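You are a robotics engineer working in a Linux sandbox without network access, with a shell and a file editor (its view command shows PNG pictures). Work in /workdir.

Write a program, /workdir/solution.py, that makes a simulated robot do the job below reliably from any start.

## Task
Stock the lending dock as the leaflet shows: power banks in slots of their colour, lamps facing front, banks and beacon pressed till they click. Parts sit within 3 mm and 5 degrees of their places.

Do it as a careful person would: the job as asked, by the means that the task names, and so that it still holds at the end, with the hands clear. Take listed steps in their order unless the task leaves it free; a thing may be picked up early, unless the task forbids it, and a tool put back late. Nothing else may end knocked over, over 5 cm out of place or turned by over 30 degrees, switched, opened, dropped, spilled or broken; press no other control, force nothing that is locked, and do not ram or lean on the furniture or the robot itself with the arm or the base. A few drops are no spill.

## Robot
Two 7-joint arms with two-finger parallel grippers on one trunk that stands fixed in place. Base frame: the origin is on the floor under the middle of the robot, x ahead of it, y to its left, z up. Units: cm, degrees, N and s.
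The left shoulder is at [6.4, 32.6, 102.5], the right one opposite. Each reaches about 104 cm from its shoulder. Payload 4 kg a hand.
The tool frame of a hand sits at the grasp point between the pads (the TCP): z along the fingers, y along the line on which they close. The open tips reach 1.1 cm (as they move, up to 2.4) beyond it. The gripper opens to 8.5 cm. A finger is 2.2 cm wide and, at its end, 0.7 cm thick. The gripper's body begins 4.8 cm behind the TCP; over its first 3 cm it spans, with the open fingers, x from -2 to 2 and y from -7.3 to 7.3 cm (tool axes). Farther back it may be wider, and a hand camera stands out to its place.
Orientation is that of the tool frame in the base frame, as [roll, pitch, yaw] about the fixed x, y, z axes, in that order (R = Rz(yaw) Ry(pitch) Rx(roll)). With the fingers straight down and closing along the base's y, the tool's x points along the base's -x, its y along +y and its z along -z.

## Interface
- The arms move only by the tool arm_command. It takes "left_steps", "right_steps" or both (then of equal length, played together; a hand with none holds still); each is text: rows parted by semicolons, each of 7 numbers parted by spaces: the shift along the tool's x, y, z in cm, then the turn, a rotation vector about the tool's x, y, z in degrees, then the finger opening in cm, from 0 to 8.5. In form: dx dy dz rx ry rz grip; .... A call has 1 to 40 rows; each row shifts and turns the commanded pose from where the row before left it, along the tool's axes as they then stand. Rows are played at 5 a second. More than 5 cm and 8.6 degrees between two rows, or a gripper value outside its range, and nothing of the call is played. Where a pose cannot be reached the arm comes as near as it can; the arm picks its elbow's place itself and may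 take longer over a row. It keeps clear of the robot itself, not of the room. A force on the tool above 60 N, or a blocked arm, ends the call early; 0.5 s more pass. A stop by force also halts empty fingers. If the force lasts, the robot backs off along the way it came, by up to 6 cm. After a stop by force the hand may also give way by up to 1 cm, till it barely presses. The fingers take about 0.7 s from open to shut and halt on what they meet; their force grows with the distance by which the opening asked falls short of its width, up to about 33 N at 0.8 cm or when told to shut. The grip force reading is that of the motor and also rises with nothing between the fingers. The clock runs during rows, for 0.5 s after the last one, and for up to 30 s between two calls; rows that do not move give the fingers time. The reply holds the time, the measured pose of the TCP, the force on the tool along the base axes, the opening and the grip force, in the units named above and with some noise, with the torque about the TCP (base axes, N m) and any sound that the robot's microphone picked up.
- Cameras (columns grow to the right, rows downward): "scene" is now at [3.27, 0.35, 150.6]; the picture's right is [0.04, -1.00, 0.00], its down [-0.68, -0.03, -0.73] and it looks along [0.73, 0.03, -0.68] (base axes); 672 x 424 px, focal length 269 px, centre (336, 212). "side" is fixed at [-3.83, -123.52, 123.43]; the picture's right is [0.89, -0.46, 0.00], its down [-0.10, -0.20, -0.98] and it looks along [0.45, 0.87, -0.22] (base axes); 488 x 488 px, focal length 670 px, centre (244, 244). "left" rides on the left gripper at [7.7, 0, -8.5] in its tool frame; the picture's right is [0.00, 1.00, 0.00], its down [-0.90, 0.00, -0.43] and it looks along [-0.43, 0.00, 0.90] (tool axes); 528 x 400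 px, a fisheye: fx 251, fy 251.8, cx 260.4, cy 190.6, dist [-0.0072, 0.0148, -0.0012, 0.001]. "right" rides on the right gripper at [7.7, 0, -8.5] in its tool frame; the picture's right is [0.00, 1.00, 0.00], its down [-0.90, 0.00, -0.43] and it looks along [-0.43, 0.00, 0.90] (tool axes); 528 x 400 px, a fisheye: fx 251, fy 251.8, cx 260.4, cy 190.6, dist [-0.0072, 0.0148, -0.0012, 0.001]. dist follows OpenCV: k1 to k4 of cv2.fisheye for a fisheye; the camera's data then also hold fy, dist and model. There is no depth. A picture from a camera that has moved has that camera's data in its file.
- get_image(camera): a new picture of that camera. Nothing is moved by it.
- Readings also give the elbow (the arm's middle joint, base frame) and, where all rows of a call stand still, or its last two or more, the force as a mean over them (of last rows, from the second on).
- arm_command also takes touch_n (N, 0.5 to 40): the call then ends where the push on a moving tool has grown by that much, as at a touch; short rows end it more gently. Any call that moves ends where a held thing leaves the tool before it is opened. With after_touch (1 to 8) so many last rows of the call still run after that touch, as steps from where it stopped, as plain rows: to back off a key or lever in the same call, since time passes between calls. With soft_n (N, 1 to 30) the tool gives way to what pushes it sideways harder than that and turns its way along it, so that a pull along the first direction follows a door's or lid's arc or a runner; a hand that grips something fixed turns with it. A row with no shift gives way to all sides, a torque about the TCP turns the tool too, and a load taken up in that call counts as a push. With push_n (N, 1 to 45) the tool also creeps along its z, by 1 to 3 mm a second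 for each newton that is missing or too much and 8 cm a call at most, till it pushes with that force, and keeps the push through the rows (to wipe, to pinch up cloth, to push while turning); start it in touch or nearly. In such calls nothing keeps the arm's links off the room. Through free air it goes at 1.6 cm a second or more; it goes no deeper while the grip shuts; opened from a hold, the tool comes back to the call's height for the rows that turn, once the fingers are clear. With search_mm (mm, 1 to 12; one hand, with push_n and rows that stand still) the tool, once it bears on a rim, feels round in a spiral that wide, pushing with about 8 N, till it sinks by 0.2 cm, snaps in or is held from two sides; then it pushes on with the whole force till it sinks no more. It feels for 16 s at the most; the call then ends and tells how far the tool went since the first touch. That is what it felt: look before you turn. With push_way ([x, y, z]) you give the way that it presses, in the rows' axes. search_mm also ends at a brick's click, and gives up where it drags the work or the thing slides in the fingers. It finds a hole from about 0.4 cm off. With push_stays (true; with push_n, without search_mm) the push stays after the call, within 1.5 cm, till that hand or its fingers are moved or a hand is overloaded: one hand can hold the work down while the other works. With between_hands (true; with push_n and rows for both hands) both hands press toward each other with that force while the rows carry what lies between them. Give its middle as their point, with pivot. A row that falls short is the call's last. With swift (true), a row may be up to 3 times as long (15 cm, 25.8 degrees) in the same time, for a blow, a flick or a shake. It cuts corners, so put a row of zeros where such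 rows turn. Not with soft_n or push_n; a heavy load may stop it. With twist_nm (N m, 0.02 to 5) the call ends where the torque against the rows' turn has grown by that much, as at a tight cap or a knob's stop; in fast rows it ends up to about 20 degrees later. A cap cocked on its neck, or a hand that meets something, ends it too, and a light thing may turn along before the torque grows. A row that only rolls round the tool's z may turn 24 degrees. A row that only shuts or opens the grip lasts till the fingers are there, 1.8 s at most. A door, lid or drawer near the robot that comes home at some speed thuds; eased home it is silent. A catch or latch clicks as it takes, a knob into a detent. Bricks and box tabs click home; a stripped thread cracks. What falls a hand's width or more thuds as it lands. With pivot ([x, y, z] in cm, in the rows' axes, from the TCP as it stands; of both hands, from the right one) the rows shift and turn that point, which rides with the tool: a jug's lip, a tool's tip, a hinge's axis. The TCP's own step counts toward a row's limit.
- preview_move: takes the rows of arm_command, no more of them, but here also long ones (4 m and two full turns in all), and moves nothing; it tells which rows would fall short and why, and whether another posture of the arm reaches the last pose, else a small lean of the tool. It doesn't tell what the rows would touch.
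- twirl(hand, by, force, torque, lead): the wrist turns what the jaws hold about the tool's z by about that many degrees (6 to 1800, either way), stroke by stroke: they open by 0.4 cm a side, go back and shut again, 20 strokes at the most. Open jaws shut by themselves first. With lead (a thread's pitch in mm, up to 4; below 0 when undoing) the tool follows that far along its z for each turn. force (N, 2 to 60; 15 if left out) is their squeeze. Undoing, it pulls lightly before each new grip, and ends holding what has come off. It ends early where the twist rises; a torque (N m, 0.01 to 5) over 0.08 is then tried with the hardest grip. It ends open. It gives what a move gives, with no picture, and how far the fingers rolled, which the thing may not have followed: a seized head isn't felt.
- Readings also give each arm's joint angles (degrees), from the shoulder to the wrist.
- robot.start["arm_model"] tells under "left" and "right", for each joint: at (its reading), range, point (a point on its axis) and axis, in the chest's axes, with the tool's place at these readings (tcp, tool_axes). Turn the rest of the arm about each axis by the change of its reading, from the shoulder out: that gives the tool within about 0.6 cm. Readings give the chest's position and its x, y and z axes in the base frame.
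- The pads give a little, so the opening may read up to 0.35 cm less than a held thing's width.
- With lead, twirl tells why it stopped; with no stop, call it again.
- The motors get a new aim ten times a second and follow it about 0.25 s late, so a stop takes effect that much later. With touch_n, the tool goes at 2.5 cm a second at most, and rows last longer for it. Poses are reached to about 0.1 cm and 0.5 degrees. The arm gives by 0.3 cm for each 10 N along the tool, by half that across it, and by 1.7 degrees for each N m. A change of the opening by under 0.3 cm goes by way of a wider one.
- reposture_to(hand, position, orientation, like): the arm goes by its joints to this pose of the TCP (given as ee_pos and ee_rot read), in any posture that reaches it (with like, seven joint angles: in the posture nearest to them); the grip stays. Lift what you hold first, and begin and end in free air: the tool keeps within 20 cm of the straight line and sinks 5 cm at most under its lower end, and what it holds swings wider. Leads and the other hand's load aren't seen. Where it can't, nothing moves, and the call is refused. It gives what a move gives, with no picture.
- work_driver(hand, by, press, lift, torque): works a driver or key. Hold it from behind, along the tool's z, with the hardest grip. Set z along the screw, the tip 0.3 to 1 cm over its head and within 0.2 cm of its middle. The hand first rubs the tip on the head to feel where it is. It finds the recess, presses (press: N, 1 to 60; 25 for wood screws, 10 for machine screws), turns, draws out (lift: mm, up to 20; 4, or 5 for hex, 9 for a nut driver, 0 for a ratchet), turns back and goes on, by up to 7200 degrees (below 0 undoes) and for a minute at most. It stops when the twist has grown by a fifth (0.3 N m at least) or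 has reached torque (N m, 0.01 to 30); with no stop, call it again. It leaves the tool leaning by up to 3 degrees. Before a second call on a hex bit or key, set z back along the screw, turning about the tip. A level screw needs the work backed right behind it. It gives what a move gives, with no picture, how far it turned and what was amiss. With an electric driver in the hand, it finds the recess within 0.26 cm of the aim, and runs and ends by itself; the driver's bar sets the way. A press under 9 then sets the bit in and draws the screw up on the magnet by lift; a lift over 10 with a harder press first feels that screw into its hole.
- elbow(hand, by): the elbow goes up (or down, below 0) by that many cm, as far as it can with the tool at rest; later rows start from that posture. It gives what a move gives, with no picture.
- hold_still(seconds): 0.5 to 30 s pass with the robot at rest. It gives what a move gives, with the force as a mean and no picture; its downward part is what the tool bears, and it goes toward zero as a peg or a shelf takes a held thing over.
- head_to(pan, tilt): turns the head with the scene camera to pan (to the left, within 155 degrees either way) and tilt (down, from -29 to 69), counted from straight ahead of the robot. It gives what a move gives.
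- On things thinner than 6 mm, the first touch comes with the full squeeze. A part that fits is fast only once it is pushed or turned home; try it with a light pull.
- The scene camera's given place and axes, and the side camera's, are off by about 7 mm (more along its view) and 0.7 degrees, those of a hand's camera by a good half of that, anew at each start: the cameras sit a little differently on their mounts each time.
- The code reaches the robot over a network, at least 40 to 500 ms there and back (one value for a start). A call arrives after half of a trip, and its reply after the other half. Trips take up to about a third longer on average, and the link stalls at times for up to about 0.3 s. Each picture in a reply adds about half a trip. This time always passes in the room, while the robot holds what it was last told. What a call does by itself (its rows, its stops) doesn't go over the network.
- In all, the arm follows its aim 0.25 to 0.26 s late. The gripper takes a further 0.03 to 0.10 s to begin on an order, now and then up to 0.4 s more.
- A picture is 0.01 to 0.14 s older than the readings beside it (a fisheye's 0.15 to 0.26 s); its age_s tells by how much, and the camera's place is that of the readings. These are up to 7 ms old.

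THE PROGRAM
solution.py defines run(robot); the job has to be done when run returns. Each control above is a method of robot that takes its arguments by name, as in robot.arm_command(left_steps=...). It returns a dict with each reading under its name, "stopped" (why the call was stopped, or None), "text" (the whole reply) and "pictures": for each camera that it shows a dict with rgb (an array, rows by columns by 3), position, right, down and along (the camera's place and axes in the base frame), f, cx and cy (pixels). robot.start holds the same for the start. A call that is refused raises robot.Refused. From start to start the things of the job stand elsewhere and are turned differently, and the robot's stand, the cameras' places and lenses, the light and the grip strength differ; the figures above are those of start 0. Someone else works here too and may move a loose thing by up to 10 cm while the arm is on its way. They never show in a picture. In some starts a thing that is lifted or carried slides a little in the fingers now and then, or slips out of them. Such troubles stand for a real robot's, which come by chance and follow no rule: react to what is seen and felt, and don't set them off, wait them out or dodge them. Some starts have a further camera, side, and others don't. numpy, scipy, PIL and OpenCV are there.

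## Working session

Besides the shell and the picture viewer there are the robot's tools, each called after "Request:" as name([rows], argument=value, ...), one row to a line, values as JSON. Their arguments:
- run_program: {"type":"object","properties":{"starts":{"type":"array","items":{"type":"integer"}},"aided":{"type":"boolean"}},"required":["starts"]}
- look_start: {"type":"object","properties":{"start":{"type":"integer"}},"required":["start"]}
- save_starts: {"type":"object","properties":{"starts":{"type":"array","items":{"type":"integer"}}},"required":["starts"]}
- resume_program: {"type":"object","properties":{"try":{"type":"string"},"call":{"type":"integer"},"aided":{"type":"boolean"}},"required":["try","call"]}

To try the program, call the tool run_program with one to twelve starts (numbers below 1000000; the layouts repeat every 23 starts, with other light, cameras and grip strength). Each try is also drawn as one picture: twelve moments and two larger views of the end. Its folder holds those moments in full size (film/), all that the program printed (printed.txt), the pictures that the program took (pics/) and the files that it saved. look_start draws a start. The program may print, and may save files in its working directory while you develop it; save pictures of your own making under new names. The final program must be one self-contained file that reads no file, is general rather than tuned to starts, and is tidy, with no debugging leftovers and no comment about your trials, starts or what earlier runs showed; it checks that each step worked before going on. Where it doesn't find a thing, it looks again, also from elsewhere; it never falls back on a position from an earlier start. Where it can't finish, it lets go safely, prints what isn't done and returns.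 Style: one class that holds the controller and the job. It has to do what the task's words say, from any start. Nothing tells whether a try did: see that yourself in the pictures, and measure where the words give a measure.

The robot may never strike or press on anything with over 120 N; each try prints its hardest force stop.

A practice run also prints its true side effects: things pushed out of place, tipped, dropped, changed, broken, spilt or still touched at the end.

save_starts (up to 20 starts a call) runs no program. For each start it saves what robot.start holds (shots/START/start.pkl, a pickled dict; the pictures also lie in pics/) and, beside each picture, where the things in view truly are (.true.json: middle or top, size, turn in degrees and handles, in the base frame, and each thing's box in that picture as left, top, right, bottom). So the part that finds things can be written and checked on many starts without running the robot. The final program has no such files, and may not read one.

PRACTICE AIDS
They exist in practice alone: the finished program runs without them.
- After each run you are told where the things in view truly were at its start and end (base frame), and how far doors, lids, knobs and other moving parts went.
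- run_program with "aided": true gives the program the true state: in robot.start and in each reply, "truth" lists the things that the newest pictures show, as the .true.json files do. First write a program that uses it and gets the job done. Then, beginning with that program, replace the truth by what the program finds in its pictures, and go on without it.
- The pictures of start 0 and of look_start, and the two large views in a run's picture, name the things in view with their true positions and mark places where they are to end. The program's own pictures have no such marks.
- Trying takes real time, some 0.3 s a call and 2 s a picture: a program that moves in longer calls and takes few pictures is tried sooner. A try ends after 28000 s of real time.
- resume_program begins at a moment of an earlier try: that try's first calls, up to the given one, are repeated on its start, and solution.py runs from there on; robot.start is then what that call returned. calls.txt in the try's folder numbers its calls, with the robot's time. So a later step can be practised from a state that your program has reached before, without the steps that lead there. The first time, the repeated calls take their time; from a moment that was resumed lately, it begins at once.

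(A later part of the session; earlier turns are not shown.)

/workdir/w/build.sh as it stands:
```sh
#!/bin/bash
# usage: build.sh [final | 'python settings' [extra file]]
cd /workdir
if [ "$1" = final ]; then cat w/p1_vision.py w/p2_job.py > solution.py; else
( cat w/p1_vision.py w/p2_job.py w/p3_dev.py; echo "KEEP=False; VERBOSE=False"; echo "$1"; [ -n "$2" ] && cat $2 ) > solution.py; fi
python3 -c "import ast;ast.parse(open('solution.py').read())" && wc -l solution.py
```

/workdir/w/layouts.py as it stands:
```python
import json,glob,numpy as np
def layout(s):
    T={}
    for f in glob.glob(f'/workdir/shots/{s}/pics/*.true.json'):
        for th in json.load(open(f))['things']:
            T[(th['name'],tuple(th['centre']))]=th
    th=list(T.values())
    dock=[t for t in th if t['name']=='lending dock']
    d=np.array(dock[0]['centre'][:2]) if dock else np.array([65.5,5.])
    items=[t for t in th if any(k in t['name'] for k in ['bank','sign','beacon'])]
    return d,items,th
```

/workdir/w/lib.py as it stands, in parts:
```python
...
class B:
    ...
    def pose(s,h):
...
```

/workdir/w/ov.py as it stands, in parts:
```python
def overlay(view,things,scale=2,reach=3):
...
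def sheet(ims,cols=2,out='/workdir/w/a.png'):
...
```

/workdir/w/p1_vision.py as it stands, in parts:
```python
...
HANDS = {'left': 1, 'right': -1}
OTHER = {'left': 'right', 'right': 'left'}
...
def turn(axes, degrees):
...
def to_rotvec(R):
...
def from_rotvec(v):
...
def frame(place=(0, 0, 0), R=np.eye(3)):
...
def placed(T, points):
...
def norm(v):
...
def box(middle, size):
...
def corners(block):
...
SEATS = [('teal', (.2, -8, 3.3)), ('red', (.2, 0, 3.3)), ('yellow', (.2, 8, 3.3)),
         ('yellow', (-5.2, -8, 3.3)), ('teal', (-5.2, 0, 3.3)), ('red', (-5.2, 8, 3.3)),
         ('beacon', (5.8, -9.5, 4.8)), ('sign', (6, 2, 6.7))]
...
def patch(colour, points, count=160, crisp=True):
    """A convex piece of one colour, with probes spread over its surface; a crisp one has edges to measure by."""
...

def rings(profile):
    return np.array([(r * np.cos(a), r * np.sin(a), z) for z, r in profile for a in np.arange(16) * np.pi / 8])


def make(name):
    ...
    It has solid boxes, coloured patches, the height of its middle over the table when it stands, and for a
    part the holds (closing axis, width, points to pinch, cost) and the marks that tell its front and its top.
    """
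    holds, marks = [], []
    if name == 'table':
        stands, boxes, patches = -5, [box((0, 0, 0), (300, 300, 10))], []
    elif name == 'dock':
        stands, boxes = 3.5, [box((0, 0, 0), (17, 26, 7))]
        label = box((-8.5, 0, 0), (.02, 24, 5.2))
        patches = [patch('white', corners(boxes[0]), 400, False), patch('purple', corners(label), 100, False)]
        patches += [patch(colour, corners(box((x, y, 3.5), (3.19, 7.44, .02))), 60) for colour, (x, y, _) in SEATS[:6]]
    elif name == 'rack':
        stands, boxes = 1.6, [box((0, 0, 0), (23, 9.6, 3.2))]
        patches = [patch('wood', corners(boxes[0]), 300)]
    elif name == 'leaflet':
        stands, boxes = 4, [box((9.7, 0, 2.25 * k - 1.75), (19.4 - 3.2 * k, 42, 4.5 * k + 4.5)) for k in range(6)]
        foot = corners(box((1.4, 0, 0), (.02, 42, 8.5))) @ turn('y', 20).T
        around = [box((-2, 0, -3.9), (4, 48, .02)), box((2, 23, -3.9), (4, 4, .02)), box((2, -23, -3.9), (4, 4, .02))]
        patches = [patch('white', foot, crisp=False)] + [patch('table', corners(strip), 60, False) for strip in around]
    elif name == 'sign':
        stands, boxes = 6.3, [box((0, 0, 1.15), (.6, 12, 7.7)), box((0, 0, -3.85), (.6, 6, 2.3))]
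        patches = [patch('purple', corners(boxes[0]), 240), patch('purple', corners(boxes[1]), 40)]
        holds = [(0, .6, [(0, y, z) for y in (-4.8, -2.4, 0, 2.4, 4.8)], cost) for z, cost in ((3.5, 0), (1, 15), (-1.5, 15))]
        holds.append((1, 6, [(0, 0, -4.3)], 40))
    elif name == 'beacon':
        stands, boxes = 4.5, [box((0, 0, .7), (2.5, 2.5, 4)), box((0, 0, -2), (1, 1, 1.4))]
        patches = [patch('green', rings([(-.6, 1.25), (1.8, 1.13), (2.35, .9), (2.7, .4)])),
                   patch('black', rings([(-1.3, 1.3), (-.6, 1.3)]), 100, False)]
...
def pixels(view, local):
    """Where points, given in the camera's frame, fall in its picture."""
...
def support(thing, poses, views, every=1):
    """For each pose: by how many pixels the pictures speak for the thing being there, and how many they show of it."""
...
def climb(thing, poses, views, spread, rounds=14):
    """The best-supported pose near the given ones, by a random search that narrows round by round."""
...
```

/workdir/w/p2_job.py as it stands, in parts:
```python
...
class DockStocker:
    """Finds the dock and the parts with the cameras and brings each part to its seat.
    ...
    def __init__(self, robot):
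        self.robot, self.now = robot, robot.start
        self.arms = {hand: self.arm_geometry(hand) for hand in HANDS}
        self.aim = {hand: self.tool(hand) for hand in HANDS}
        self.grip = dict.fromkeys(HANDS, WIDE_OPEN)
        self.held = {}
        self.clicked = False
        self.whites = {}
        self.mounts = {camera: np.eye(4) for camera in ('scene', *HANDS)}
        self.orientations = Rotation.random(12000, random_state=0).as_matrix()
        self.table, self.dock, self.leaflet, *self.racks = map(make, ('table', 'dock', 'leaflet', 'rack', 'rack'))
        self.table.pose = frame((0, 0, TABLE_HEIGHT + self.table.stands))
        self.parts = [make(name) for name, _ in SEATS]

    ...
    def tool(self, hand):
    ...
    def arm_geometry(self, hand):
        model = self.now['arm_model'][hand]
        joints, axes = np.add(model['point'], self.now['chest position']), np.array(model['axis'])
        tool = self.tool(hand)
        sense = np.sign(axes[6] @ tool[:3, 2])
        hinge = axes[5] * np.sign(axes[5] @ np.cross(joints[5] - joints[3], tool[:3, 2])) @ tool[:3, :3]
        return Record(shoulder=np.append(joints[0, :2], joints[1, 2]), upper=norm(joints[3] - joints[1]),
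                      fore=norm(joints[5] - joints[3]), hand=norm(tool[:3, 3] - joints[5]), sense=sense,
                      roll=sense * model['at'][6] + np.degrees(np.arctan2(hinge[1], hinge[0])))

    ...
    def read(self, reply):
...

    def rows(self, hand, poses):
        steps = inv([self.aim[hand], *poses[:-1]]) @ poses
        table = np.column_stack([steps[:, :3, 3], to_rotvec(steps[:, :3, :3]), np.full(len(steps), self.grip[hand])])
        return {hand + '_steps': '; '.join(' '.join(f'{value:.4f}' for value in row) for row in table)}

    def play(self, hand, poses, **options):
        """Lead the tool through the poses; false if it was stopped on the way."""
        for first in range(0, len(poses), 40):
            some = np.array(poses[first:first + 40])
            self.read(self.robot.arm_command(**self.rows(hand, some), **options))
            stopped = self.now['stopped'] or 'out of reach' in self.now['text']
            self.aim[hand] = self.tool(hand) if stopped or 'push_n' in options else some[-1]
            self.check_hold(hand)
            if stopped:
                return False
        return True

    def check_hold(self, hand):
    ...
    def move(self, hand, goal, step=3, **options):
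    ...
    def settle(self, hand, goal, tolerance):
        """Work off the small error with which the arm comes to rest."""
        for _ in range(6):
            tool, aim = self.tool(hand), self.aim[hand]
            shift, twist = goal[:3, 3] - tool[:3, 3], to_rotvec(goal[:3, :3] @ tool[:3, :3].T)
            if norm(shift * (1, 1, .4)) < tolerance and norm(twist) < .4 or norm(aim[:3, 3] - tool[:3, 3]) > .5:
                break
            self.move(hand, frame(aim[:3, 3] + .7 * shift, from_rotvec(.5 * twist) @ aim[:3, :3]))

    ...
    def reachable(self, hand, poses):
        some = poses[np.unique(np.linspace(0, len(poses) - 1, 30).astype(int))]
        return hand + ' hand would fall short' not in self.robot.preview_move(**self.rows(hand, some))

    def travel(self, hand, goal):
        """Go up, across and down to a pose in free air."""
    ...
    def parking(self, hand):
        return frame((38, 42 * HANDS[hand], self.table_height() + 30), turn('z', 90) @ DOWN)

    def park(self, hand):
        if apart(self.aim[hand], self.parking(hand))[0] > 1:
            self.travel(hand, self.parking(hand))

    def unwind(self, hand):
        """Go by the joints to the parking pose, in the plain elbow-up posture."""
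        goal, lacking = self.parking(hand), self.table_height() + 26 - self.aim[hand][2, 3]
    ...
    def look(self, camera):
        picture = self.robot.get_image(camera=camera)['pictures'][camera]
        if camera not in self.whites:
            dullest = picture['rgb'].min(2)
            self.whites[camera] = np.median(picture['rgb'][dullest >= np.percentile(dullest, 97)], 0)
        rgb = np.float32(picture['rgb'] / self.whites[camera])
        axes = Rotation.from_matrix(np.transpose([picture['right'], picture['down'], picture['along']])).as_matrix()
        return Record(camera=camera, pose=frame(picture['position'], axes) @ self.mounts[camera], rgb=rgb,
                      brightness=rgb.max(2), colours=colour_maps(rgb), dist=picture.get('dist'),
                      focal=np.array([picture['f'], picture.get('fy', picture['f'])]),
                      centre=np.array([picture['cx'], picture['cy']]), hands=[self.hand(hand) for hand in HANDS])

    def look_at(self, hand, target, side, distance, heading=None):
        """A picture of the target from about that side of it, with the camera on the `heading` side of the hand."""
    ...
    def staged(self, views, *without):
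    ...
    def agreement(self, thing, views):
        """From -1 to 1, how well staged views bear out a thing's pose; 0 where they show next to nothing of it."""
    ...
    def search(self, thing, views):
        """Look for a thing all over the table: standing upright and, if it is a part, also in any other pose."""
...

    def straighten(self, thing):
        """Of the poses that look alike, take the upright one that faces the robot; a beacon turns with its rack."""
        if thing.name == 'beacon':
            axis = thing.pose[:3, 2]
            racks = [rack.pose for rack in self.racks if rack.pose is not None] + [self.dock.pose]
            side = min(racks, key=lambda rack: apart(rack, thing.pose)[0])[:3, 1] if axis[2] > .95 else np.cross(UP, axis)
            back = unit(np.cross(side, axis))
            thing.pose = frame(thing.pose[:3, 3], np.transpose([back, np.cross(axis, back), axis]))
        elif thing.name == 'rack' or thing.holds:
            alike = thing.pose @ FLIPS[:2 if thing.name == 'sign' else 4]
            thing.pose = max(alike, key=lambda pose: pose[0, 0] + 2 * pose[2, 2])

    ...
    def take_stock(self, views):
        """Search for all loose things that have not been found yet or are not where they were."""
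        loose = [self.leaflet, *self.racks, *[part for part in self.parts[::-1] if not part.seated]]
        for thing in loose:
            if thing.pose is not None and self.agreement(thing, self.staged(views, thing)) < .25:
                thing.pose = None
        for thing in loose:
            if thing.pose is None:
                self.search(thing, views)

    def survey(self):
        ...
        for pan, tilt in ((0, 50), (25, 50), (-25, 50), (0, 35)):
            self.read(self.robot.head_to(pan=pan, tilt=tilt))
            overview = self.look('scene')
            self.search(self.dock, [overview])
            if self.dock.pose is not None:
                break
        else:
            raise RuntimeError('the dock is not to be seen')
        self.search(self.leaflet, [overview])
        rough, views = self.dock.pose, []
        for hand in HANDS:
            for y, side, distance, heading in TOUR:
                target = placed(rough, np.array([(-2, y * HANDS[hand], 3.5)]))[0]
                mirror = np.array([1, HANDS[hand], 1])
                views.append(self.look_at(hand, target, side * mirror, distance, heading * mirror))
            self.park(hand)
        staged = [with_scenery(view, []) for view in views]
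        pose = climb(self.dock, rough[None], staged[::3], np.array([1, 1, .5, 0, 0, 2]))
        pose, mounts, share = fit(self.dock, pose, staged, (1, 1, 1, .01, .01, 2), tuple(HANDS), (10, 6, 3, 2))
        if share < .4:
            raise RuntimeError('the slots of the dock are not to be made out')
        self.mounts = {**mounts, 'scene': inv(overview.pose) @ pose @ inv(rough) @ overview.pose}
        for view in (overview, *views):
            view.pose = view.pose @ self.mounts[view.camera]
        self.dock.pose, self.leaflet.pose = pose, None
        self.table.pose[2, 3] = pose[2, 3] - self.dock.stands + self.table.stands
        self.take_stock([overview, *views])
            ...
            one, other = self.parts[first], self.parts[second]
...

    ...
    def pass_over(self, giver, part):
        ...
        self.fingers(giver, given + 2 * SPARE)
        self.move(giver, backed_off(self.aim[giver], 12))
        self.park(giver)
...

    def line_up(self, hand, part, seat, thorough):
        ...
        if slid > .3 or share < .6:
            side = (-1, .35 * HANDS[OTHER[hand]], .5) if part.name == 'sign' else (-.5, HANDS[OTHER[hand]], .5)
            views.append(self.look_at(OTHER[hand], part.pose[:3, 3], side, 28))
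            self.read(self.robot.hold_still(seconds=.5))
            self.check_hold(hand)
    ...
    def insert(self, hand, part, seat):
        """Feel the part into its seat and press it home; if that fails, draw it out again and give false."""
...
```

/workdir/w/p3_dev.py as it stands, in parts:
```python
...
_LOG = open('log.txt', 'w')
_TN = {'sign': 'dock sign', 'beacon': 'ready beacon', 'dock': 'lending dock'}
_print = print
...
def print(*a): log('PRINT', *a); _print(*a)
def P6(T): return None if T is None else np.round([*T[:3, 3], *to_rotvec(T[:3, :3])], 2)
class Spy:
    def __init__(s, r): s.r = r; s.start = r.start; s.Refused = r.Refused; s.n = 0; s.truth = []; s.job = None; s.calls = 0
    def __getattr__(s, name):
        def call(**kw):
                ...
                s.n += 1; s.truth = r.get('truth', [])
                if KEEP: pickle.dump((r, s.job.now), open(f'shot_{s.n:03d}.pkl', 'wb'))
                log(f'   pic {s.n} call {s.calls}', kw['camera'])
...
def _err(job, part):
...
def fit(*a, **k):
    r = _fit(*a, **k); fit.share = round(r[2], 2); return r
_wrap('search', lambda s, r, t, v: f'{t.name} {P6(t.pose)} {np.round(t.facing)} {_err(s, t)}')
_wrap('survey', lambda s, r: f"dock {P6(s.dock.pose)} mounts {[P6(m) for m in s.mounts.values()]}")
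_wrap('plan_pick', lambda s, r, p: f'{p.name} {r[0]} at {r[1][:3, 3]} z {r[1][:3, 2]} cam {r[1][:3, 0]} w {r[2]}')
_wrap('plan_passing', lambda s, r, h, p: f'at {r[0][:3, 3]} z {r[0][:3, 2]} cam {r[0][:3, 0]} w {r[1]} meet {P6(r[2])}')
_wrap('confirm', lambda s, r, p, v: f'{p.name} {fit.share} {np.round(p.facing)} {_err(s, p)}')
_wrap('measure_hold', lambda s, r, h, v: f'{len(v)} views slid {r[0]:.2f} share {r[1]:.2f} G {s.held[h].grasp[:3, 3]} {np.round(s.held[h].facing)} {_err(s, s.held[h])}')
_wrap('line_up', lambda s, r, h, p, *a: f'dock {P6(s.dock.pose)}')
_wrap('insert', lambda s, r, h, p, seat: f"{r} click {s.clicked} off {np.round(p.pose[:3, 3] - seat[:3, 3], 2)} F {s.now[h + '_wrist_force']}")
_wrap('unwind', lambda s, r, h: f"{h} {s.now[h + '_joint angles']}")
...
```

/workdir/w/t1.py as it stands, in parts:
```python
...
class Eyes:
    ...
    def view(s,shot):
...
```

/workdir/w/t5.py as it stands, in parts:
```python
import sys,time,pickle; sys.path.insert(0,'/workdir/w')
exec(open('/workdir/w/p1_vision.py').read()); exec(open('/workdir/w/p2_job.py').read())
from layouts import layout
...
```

View /workdir/w/a.png

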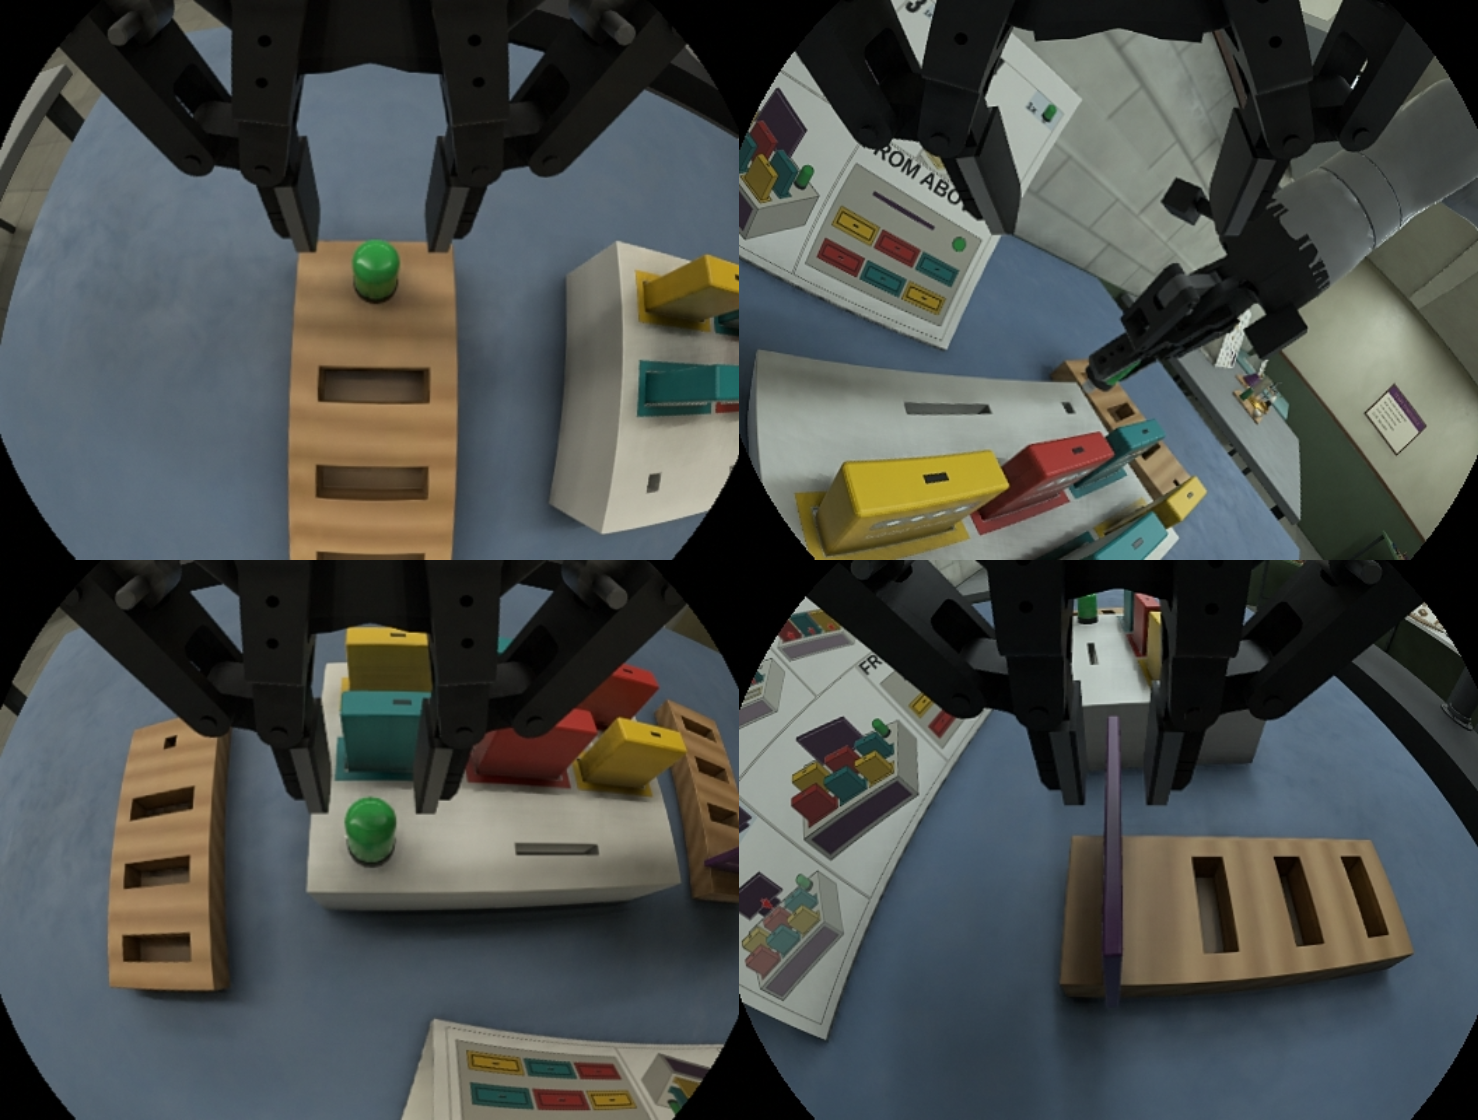

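```bash
cd /workdir/w && python3 - <<'E'
s=open('p2_job.py').read()
s=s.replace("        self.aim = {hand: self.tool(hand) for hand in HANDS}\n","")
s=s.replace('''    def rows(self, hand, poses):
        steps = inv([self.aim[hand], *poses[:-1]]) @ poses
''','''    def rows(self, hand, poses):
        steps = inv(poses[:-1]) @ poses[1:]
''')
s=s.replace('''        for first in range(0, len(poses), 40):
            some = np.array(poses[first:first + 40])
            self.read(self.robot.arm_command(**self.rows(hand, some), **options))
            stopped = self.now['stopped'] or 'out of reach' in self.now['text']
            self.aim[hand] = self.tool(hand) if stopped or 'push_n' in options else some[-1]
            self.check_hold(hand)
            if stopped:
                return False
''','''        poses = np.array([self.tool(hand), *poses])
        for first in range(0, len(poses) - 1, 40):
            self.read(self.robot.arm_command(**self.rows(hand, poses[first:first + 41]), **options))
            self.check_hold(hand)
            if self.now['stopped'] or 'out of reach' in self.now['text']:
                return False
''')
s=s.replace('''            tool, aim = self.tool(hand), self.aim[hand]
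''','''            tool = self.tool(hand)
''')
s=s.replace(" and norm(twist) < .4 or norm(aim[:3, 3] - tool[:3, 3]) > .5:"," and norm(twist) < .4:")
s=s.replace("self.move(hand, frame(aim[:3, 3] + .7 * shift, from_rotvec(.5 * twist) @ aim[:3, :3]))","self.move(hand, frame(tool[:3, 3] + .7 * shift, from_rotvec(.5 * twist) @ tool[:3, :3]))")
s=s.replace("        self.aim[hand] = self.tool(hand)\n","")
s=s.replace("self.robot.preview_move(**self.rows(hand, some))","self.robot.preview_move(**self.rows(hand, np.array([self.tool(hand), *some])))")
s=s.replace("self.aim[hand]","self.tool(hand)").replace("self.aim[giver]","self.tool(giver)")
s=s.replace('''            self.travel(hand, self.parking(hand))
''','''            self.travel(hand, self.parking(hand))
            if abs(self.now[hand + '_joint angles'][2]) > 30:
                self.unwind(hand)
''')
s=s.replace("frame((38, 42 * HANDS[hand]","frame((42, 42 * HANDS[hand]")
s=s.replace('''            side = (-1, .35 * HANDS[OTHER[hand]], .5) if part.name == 'sign' else (-.5, HANDS[OTHER[hand]], .5)
            views.append(self.look_at(OTHER[hand], part.pose[:3, 3], side, 28))
''','''            views.append(self.look_at(OTHER[hand], part.pose[:3, 3], (-1, .8 * HANDS[OTHER[hand]], .6), 27))
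''')
assert 'aim' not in s
open('p2_job.py','w').write(s)
s=open('p3_dev.py').read()
s=s.replace("pickle.dump((r, s.job.now), open","pickle.dump((r, s.job.now, _state(s.job)), open")
s=s.replace("class Spy:","""def _state(j):
    th = [j.table, j.dock, j.leaflet, *j.racks, *j.parts]
    return dict(mounts=j.mounts, whites=j.whites, grip=j.grip, held={h: [q is p for q in j.parts].index(True) for h, p in j.held.items()},
                things=[{k: v for k, v in vars(t).items() if k in ('pose', 'facing', 'grasp', 'width', 'seated')} for t in th])
class Spy:""")
s=s.replace("fit.share = round(r[2], 2); return r","fit.share = round(r[2], 2); return r\n_support = support\ndef support(t, poses, *a):\n    r = _support(t, poses, *a)\n    if len(poses) == 1: support.seen.append((round(r[0][0] / max(r[1][0], 1), 2), getattr(fit, 'share', 0)))\n    return r\nsupport.seen = []\ndef _seen():\n    o = ' '.join(f'{a}/{b}' for a, b in support.seen[-2:]); support.seen = []; return o")
s=s.replace("{np.round(t.facing)} {_err(s, t)}')\n_wrap('survey'","{np.round(t.facing)} {_err(s, t)} [{_seen()}]')\n_wrap('survey'")
s=s.replace("mounts {[P6(m) for m in s.mounts.values()]}","mounts {' '.join(str(P6(m)) for m in s.mounts.values())}")
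open('p3_dev.py','w').write(s)
E
cat > rp.py <<'E'
# replay helper: job, view = replay(run, shot)
import sys,time,pickle,glob,re; sys.path.insert(0,'/workdir/w')
for f in ('p1_vision','p2_job','ov'): exec(open(f'/workdir/w/{f}.py').read())
np.set_printoptions(suppress=True,linewidth=200,precision=2)
def P6(T): return None if T is None else np.round([*T[:3, 3], *to_rotvec(T[:3, :3])], 2)
TN = {'sign': 'dock sign', 'beacon': 'ready beacon', 'dock': 'lending dock'}
_start=pickle.load(open('/workdir/shots/0/start.pkl','rb'))
def replay(run,k,mounts=None):
    r,now,st=pickle.load(open(f'/workdir/runs/{run}/shot_{k:03d}.pkl','rb'))
    job=DockStocker(Record(start=_start,get_image=lambda camera:r)); job.now=now
    job.mounts,job.whites,job.grip=mounts or st['mounts'],st['whites'],st['grip']
    for t,d in zip([job.table,job.dock,job.leaflet,*job.racks,*job.parts],st['things']): vars(t).update(d)
    job.held={h:job.parts[i] for h,i in st['held'].items()}
    job.truth=r.get('truth',[])
    return job,job.look(list(r['pictures'])[0])
def truth(job,part):
    c=[t for t in job.truth if TN.get(part.name,part.name+' power') in t['name']]
    if not c: return None
    t=min(c,key=lambda t:norm(t['centre']-part.pose[:3,3])); return frame(t['centre'],turn('z',t['yaw']+90))
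def crop(view,part,im,scale,half=60):
    u=pixels(view,placed(inv(view.pose),part.pose[None,:3,3]))[0]
    h,w=view.rgb.shape[:2]
    if view.camera!='scene': u=np.array([w-1,h-1])-u
    x,y=np.int32(np.clip(u,half,(w-half,h-half))*scale); return im[y-half*scale:y+half*scale,x-half*scale:x+half*scale]
E
cd .. && w/build.sh "KEEP=True; VERBOSE=False"
```

```text
1161 solution.py
```

Request:
run_program(starts=[6,14], aided=true)

```text
start 6: the program ran to its end; ended at 30 s after 10 calls; force stops 0; side effects: none; picture: runs/010_start6/film.png
truly, at the start (base frame, cm): dock sign middle [67.9, 21.1, 80.3], turned -64.0 degrees; red power bank middle [63.6, -34.1, 80.2], turned -68.0 degrees; teal power bank middle [62.6, 18.5, 80.2], turned -64.0 degrees; yellow power bank middle [52.4, 13.5, 80.2], turned 116.0 degrees; yellow power bank middle [68.8, -32.0, 80.2], turned -68.0 degrees; red power bank middle [57.5, 16.0, 80.2], turned -64.0 degrees; teal power bank middle [58.3, -36.2, 80.2], turned 112.0 degrees; ready beacon middle [52.8, -38.4, 78.5], turned -68.0 degrees; returns rack middle [60.0, 17.2, 75.6], turned -64.0 degrees; returns rack middle [60.9, -35.2, 75.6], turned -68.0 degrees; lending dock middle [70.5, -10.0, 77.5], turned -90.0 degrees
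truly, at the end (base frame, cm): dock sign middle [67.9, 21.1, 80.3], turned -64.0 degrees; red power bank middle [63.6, -34.1, 80.2], turned -68.0 degrees; teal power bank middle [62.6, 18.5, 80.2], turned -64.0 degrees; yellow power bank middle [52.4, 13.5, 80.2], turned 116.0 degrees; yellow power bank middle [68.8, -32.0, 80.2], turned -68.0 degrees; red power bank middle [57.5, 16.0, 80.2], turned -64.0 degrees; teal power bank middle [58.3, -36.2, 80.2], turned 112.0 degrees; ready beacon middle [52.8, -38.4, 78.5], turned -68.0 degrees; returns rack middle [60.9, -35.2, 75.6], turned -68.0 degrees; returns rack middle [60.0, 17.2, 75.6], turned -64.0 degrees
Stopped: the left hand finds no place to look from
Not in the dock: teal, red, yellow, yellow, teal, red, beacon, sign

start 14: the program ran to its end; ended at 50 s after 16 calls; force stops 0; side effects: none; picture: runs/010_start14/film.png
truly, at the start (base frame, cm): dock sign middle [73.4, 18.3, 80.3], turned -121.0 degrees; red power bank middle [74.0, -34.0, 80.2], turned -121.0 degrees; teal power bank middle [68.4, 21.3, 80.2], turned -121.0 degrees; yellow power bank middle [58.6, 27.2, 80.2], turned 59.0 degrees; yellow power bank middle [78.8, -36.9, 80.2], turned -121.0 degrees; red power bank middle [63.5, 24.3, 80.2], turned -121.0 degrees; teal power bank middle [69.2, -31.1, 80.2], turned 59.0 degrees; ready beacon middle [64.0, -28.0, 78.5], turned -121.0 degrees; returns rack middle [71.6, -32.6, 75.6], turned -121.0 degrees; returns rack middle [65.9, 22.8, 75.6], turned -121.0 degrees; lending dock middle [65.5, -5.0, 77.5], turned -90.0 degrees
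truly, at the end (base frame, cm): dock sign middle [73.4, 18.3, 80.3], turned -121.0 degrees; red power bank middle [74.0, -34.0, 80.2], turned -121.0 degrees; teal power bank middle [68.4, 21.3, 80.2], turned -121.0 degrees; yellow power bank middle [58.6, 27.2, 80.2], turned 59.0 degrees; yellow power bank middle [78.8, -36.9, 80.2], turned -121.0 degrees; red power bank middle [63.5, 24.3, 80.2], turned -121.0 degrees; teal power bank middle [69.2, -31.1, 80.2], turned 59.0 degrees; ready beacon middle [64.0, -28.0, 78.5], turned -121.0 degrees; returns rack middle [71.6, -32.6, 75.6], turned -121.0 degrees; returns rack middle [65.9, 22.8, 75.6], turned -121.0 degrees
Stopped: the left hand finds no place to look from
Not in the dock: teal, red, yellow, yellow, teal, red, beacon, sign
```

```bash
cd /workdir && cut -c1-200 runs/010_start6/log.txt runs/010_start14/log.txt; cat > w/t6.py <<'E'
from rp import *
ims=[]
for run in ('010_start6','010_start14'):
    job,v=replay(run,1); job.search(job.dock,[v]); job.search(job.leaflet,[v]); print(P6(job.dock.pose),P6(job.leaflet.pose))
    for t in (job.dock,job.leaflet):
        for p in t.patches: p.crisp=True
    ims.append(overlay(v,[job.dock,job.leaflet])[100:600,300:1050])
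sheet(ims)
E
python3 w/t6.py
```

```text
   3.1 unwind(0.0s) left [-30.9, 10.6, -20.1, 96.6, 3.8, 73.3, 100.1]
  14.9 unwind(0.0s) right [-16.7, 9.7, -3.1, 97.0, 0.6, 73.3, -76.6]
   pic 1 call 4 scene
  16.1 search(0.9s) dock [107.24 -34.18  77.5    0.     0.    65.83] [0. 0. 0. 0.]  [0.47/0]
  16.1 search(0.4s) leaflet [ 88.79 -15.81  78.     0.     0.   -15.51] [0. 0. 0. 0.]  [0.46/0]
   pic 2 call 8 left
PRINT Stopped: the left hand finds no place to look from
PRINT Not in the dock: teal, red, yellow, yellow, teal, red, beacon, sign
END 29.9 cpu 2.744529708
   3.4 unwind(0.0s) left [-31.3, 10.8, -20.6, 96.5, 3.9, 73.4, 99.7]
  15.1 unwind(0.0s) right [-16.7, 9.8, -3.3, 96.9, 0.8, 73.5, -76.7]
   pic 1 call 4 scene
  16.5 search(0.9s) dock [103.96   0.19  77.5    0.     0.    75.1 ] [0. 0. 0. 0.]  [0.34/0]
  16.5 search(0.4s) leaflet [ 58.36 -11.7   78.     0.     0.    -0.43] [0. 0. 0. 0.]  [0.29/0]
   pic 2 call 9 left
   pic 3 call 14 left
PRINT Stopped: the left hand finds no place to look from
PRINT Not in the dock: teal, red, yellow, yellow, teal, red, beacon, sign
END 50.1 cpu 3.517594639
[107.24 -34.18  77.5    0.     0.    65.83] [ 88.79 -15.81  78.     0.     0.   -15.51]
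[103.96   0.19  77.5    0.     0.    75.1 ] [ 58.36 -11.7   78.     0.     0.    -0.43]
```

View /workdir/w/a.png

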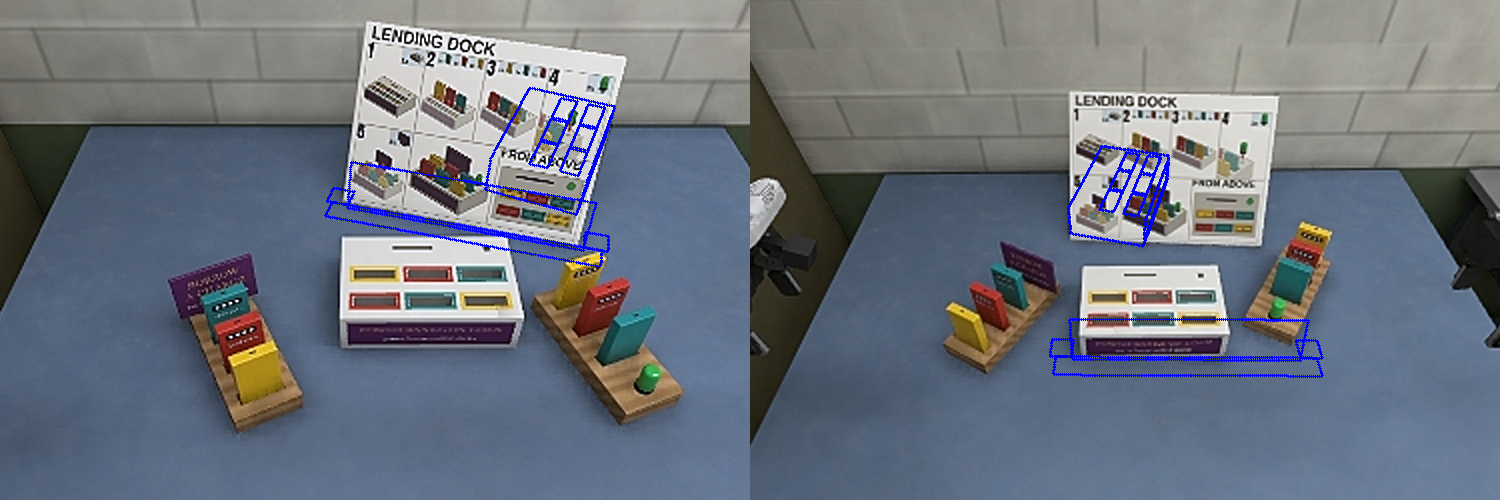

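```bash
cd /workdir/w && python3 - <<'E'
s=open('p1_vision.py').read()
s=s.replace('''        label = box((-8.5, 0, 0), (.02, 24, 5.2))
        patches = [patch('white', corners(boxes[0]), 400, False), patch('purple', corners(label), 100, False)]
        patches += [patch(colour, corners(box((x, y, 3.5), (3.19, 7.44, .02))), 60) for colour, (x, y, _) in SEATS[:6]]
''','''        patches = [patch(colour, corners(box((x, y, 3.5), (3.19, 7.44, .02))), 60) for colour, (x, y, _) in SEATS[:6]]
        patches += [panel('white', (x, 0, 3.5), (long, 26, 0)) for x, long in ((5.3, 6.4), (-2.5, 2), (-7.7, 1.6))]
        patches += [panel('purple', (-8.5, 0, 0), (0, 24, 5.2)), panel('table', (-11, 0, -3.4), (4, 26, 0))]
        patches += [panel('table', (-2, y, -3.4), (13, 3, 0)) for y in (-15, 15)]
''')
s=s.replace('''        foot = corners(box((1.4, 0, 0), (.02, 42, 8.5))) @ turn('y', 20).T
        around = [box((-2, 0, -3.9), (4, 48, .02)), box((2, 23, -3.9), (4, 4, .02)), box((2, -23, -3.9), (4, 4, .02))]
        patches = [patch('white', foot, crisp=False)] + [patch('table', corners(strip), 60, False) for strip in around]
''','''        sheet = corners(box((1.4, 0, 5), (.02, 42, 18.5))) @ turn('y', 20).T
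        patches = [patch('white', sheet, 300, False), panel('table', (-2, 0, -3.9), (4, 48, 0))]
        patches += [panel('table', (2, y, -3.9), (4, 4, 0)) for y in (-23, 23)]
''')
s=s.replace('''def rings(profile):''','''def panel(colour, middle, size):
    """A flat patch that only serves to recognise a thing."""
    return patch(colour, corners(box(middle, np.maximum(size, .02))), 80, False)


def rings(profile):''')
open('p1_vision.py','w').write(s)
E
cat > t7.py <<'E'
from rp import *
from layouts import layout
ims=[]
for s in range(23):
    st=pickle.load(open(f'/workdir/shots/{s}/start.pkl','rb'))
    job=DockStocker(Record(start=st,get_image=lambda camera:st)); v=job.look('scene'); t=time.time()
    job.search(job.dock,[v]); a=job.agreement(job.dock,job.staged([v],job.dock)) if job.dock.pose is not None else 0
    job.search(job.leaflet,[v]); b=job.agreement(job.leaflet,job.staged([v],job.leaflet)) if job.leaflet.pose is not None else 0
    d=layout(s)[0]
    print(s,None if job.dock.pose is None else P6(job.dock.pose)[[0,1,5]]-[*d,0],round(a,2),None if job.leaflet.pose is None else P6(job.leaflet.pose)[[0,1,5]]-[*d,0],round(b,2),round(time.time()-t,1))
    th=[t for t in (job.dock,job.leaflet) if t.pose is not None]
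    for t in th:
        for p in t.patches: p.crisp=p.colour in('white',)
    im=overlay(v,th,1); u=np.int32(pixels(v,placed(inv(v.pose),np.array([[d[0]+10,d[1],82]])))[0]); u=np.clip(u,(130,90),(542,334))
    ims.append(im[u[1]-90:u[1]+90,u[0]-130:u[0]+130])
sheet(ims,6)
E
python3 t7.py
```

```text
0 [-1.24  1.1   0.42] 0.61 [19.82 13.68 -7.41] 0.58 1.5
1 [0.74 0.37 0.75] 0.68 [ 55.63  -8.76 -13.97] 0.75 1.5
2 [0.44 0.53 0.03] 0.62 [ 16.19 -10.46  -0.83] 0.56 1.4
3 [ 1.55  0.96 -0.  ] 0.54 [27.77 -2.25 -5.51] 0.62 1.5
4 [ 2.65 -0.48 -1.08] 0.63 [-31.37  42.82  97.1 ] 0.64 1.5
5 [ 0.09  0.15 -0.39] 0.6 [ 52.49 -18.67 -10.22] 0.77 1.5
6 [-0.52  1.76  1.09] 0.71 [ 18.87  -4.44 -18.71] 0.55 1.5
7 [-0.89  0.5  -1.75] 0.73 [22.38 -6.72  2.41] 0.69 1.5
8 [-0.97 -1.96 -0.39] 0.6 [21.55 -1.36 10.17] 0.6 1.4
9 [-1.37 -1.72 -0.12] 0.62 [22.42  5.46  5.4 ] 0.58 1.4
10 [-0.4   1.16  0.41] 0.61 [21.1  -3.47  3.99] 0.66 1.4
11 [ 0.67 -1.22 -0.24] 0.66 [41.7   0.    5.86] 0.62 1.6
12 [-0.06  1.37  0.82] 0.72 [22.35 -5.73 12.91] 0.77 1.4
13 [-1.47  0.01  0.85] 0.61 [24.32 -8.35 -2.41] 0.71 1.4
14 [ 1.4  -0.51  1.02] 0.62 [23.73 -4.68 -3.4 ] 0.57 1.4
15 [-0.37  0.11 -0.25] 0.61 [ 52.8  -10.78 -11.56] 0.67 1.4
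16 [ 0.45  0.19 -1.01] 0.64 [ 24.59  -1.15 -11.71] 0.56 1.4
17 [1.07 0.82 0.95] 0.59 [20.71  5.36 16.68] 0.69 1.3
18 [-0.29 -0.23 -0.46] 0.56 [33.6   5.48 16.  ] 0.6 1.4
19 [ 1.85 -0.34  0.08] 0.64 [25.9   0.01  1.22] 0.56 1.3
20 [-0.01 -0.83  0.21] 0.63 [ 23.02 -11.41  -8.78] 0.62 1.5
21 [-0.05 -0.43  2.06] 0.65 [26.06 -4.24  3.05] 0.7 1.4
22 [-0.39 -0.08 -0.04] 0.71 [24.64 -6.38 -5.58] 0.68 1.5
```

View /workdir/w/a.png

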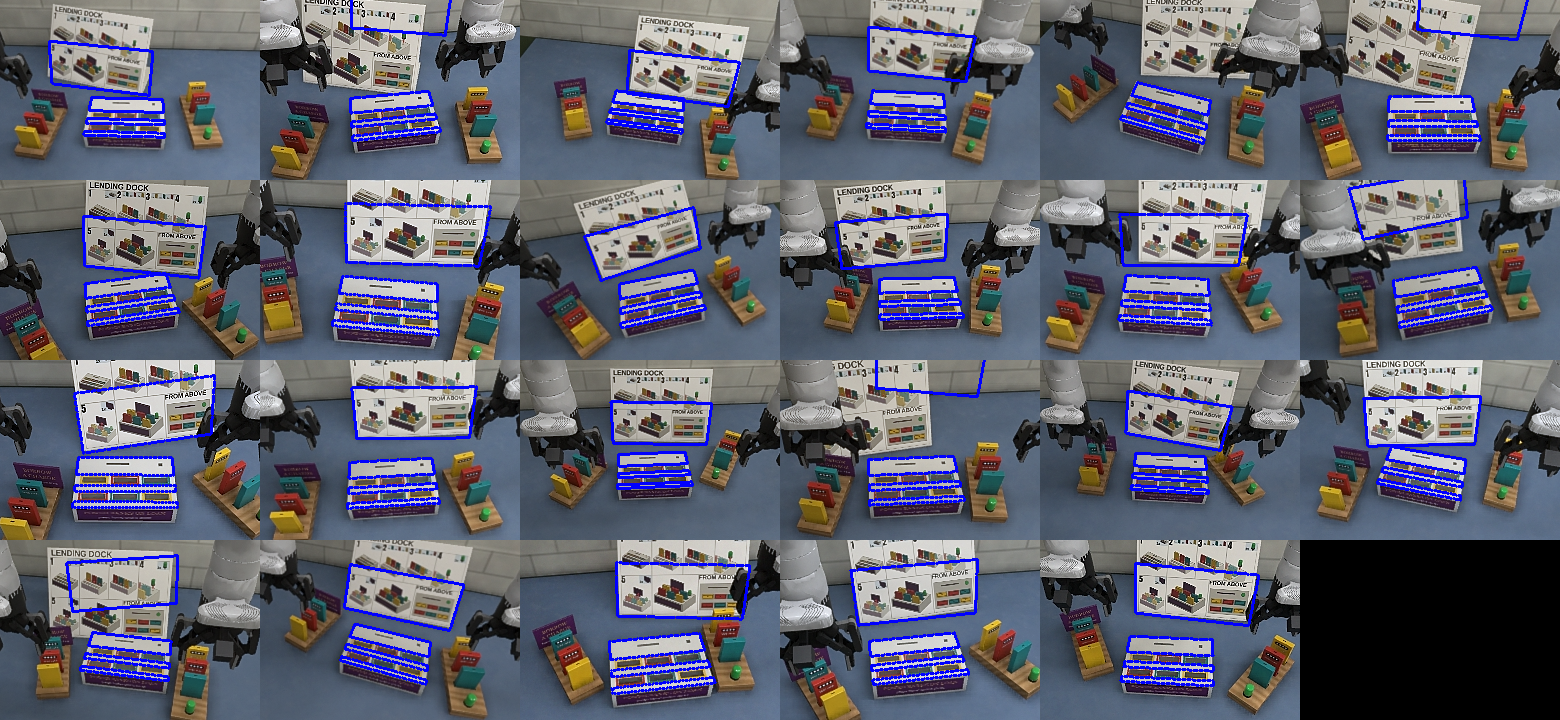

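```bash
cd /workdir/w && python3 - <<'E'
s=open('p1_vision.py').read()
s=s.replace('''        sheet = corners(box((1.4, 0, 5), (.02, 42, 18.5))) @ turn('y', 20).T
        patches = [patch('white', sheet, 300, False), panel('table', (-2, 0, -3.9), (4, 48, 0))]
        patches += [panel('table', (2, y, -3.9), (4, 4, 0)) for y in (-23, 23)]
''','''        foot = corners(box((1.4, 0, -1), (.02, 42, 6.5))) @ turn('y', 20).T
        patches = [patch('white', foot, crisp=False), panel('table', (-2.5, 0, -3.9), (5, 48, 0))]
        patches += [panel('table', (2, y, -3.9), (4, 4, 0)) for y in (-23, 23)]
''')
open('p1_vision.py','w').write(s)
E
python3 t7.py | cut -d']' -f2- | tr '\n' ';'
```

```text
 0.61 [-21.62  39.25 -46.9 ] 0.54 1.4; 0.68 [ -27.5     9.51 -164.64] 0.94 1.2; 0.62 [-27.67  24.53 164.39] 0.92 1.3; 0.54 [ -26.41    3.32 -165.07] 0.9 1.3; 0.63 [ -15.01  -40.02 -165.47] 1.0 1.2; 0.6 [-14.58  49.44 -75.56] 0.99 1.2; 0.71 [-30.52  24.82 171.71] 0.85 1.4; 0.73 [ -29.58   -2.53 -170.41] 1.0 1.2; 0.6 [ -26.22   22.51 -176.84] 1.0 1.3; 0.62 [ -29.94    7.16 -173.06] 1.0 1.2; 0.61 [-25.47  13.98 178.8 ] 1.0 1.0; 0.66 [-23.04  30.56 179.32] 0.93 1.2; 0.72 [-29.14  26.57 176.32] 1.0 1.2; 0.61 [23.72 -8.33 -0.23] 0.74 1.0; 0.62 [-27.81  43.34 169.17] 0.93 1.2; 0.61 [ -20.    -20.86 -162.83] 1.0 1.0; 0.64 [ -28.68   12.09 -174.08] 0.93 1.1; 0.59 [ -25.9   -16.48 -159.96] 0.99 1.3; 0.56 [ -31.91  -17.47 -174.36] 0.82 1.1; 0.64 [25.95 -1.    3.05] 0.63 1.1; 0.63 [ -7.07  48.38 -76.45] 1.0 1.2; 0.65 [26.84 -6.35  7.71] 0.72 1.2; 0.71 [ -22.59  -22.79 -172.07] 1.0 1.3;
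```

View /workdir/w/a.png

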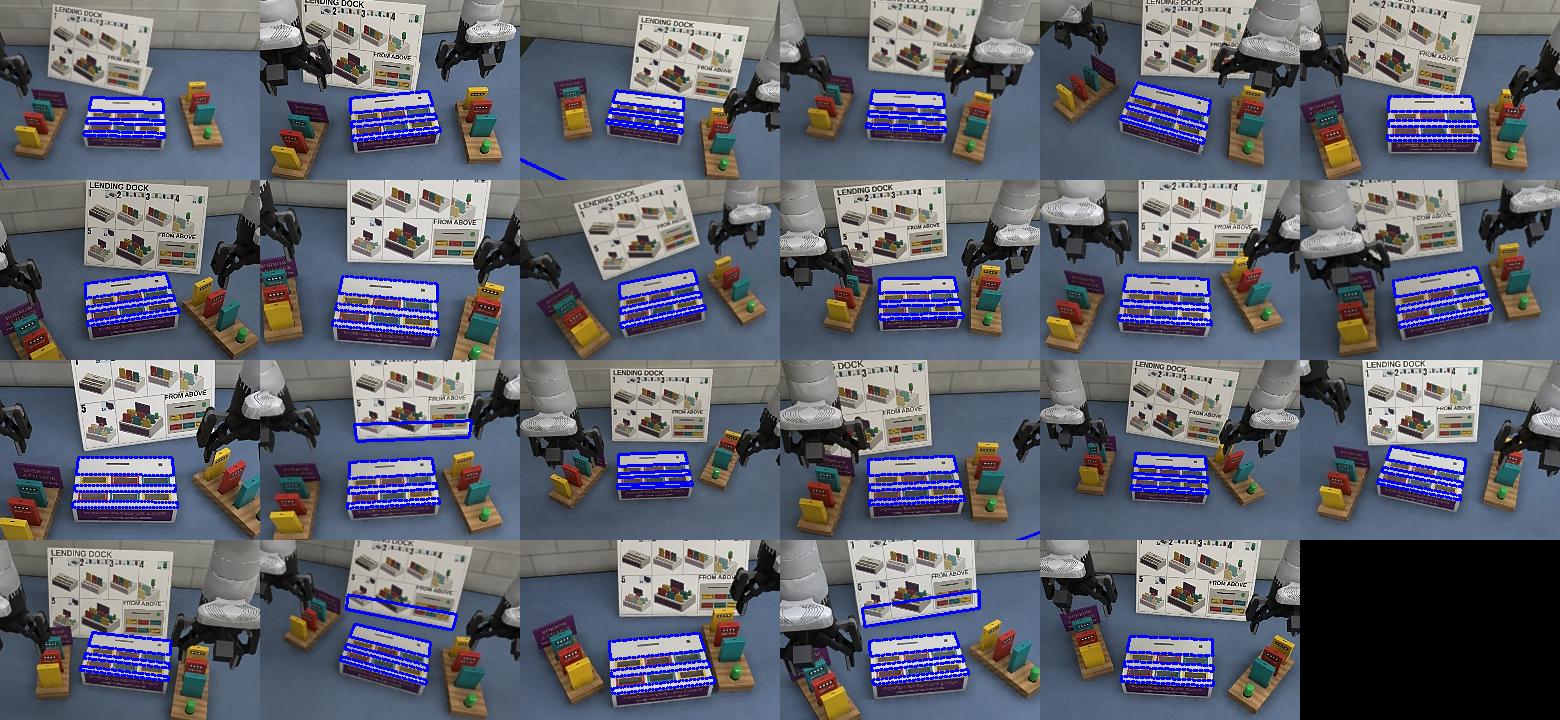

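```bash
cd /workdir/w && python3 - <<'E'
s=open('p1_vision.py').read()
s=s.replace("foot = corners(box((1.4, 0, -1), (.02, 42, 6.5))) @ turn('y', 20).T","foot = corners(box((1.4, 0, 1.5), (.02, 42, 11.5))) @ turn('y', 20).T")
open('p1_vision.py','w').write(s)
s=open('p2_job.py').read()
s=s.replace('''    def straighten(self, thing):''','''    def find_leaflet(self, overview):
        """The leaflet stands behind the dock, in the way of the wrists; its foot shows against the table."""
        x, y, yaw = np.mgrid[10:35:1.5, -21:22:2, -30:31:6].reshape(3, -1)
        poses = self.dock.pose @ frame(np.column_stack([x, y, 0 * x + .5]), turn('z', yaw[:, None]))
        self.leaflet.pose = climb(self.leaflet, poses, self.staged([overview], self.leaflet), np.array([.5, .5, 0, 0, 0, 2]))

    def straighten(self, thing):''')
s=s.replace("loose = [self.leaflet, *self.racks, *[part for part in self.parts[::-1] if not part.seated]]","loose = self.racks + [part for part in self.parts[::-1] if not part.seated]")
s=s.replace("        self.search(self.leaflet, [overview])\n","        self.find_leaflet(overview)\n")
s=s.replace("self.dock.pose, self.leaflet.pose = pose, None","self.dock.pose, self.leaflet.pose = pose, pose @ inv(rough) @ self.leaflet.pose")
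open('p2_job.py','w').write(s)
s=open('t7.py').read().replace("job.search(job.leaflet,[v])","job.find_leaflet(v)"); open('t7.py','w').write(s)
E
python3 t7.py | cut -d']' -f2- | tr '\n' ';'
```

```text
 0.61 [ 20.74  15.54 -11.04] 0.54 1.6; 0.68 [ 20.06  10.17 -13.03] 0.6 1.5; 0.62 [ 33.96 -10.42  -4.48] 0.47 1.4; 0.54 [27.83 -3.19 -1.4 ] 0.61 1.6; 0.63 [23.32 -6.39 -1.19] 0.62 1.5; 0.6 [21.95  5.18 10.13] 0.39 1.6; 0.71 [ 19.38  -4.31 -14.37] 0.47 1.4; 0.73 [21.82 -7.73  4.38] 0.71 1.2; 0.6 [21.98 -2.23 16.9 ] 0.59 1.2; 0.62 [22.68  3.6  11.43] 0.53 1.3; 0.61 [22.15 -9.97  4.78] 0.64 1.2; 0.66 [24.87  6.59  2.31] 0.61 1.1; 0.72 [22.38 -6.81 13.29] 0.7 1.3; 0.61 [24.67 -9.3   4.47] 0.69 1.2; 0.62 [24.38 -5.15 -0.92] 0.53 1.4; 0.61 [17.35 11.61 11.7 ] 0.56 1.5; 0.64 [24.58 -1.89 -8.5 ] 0.55 1.3; 0.59 [21.25  4.47 16.98] 0.63 1.4; 0.56 [28.65 13.56  1.12] 0.42 1.5; 0.64 [26.3  -1.09  4.02] 0.55 1.3; 0.63 [ 22.98 -12.28  -7.89] 0.6 1.5; 0.65 [26.49 -5.94  4.24] 0.69 1.2; 0.71 [25.01 -7.19 -0.97] 0.67 1.1;
```

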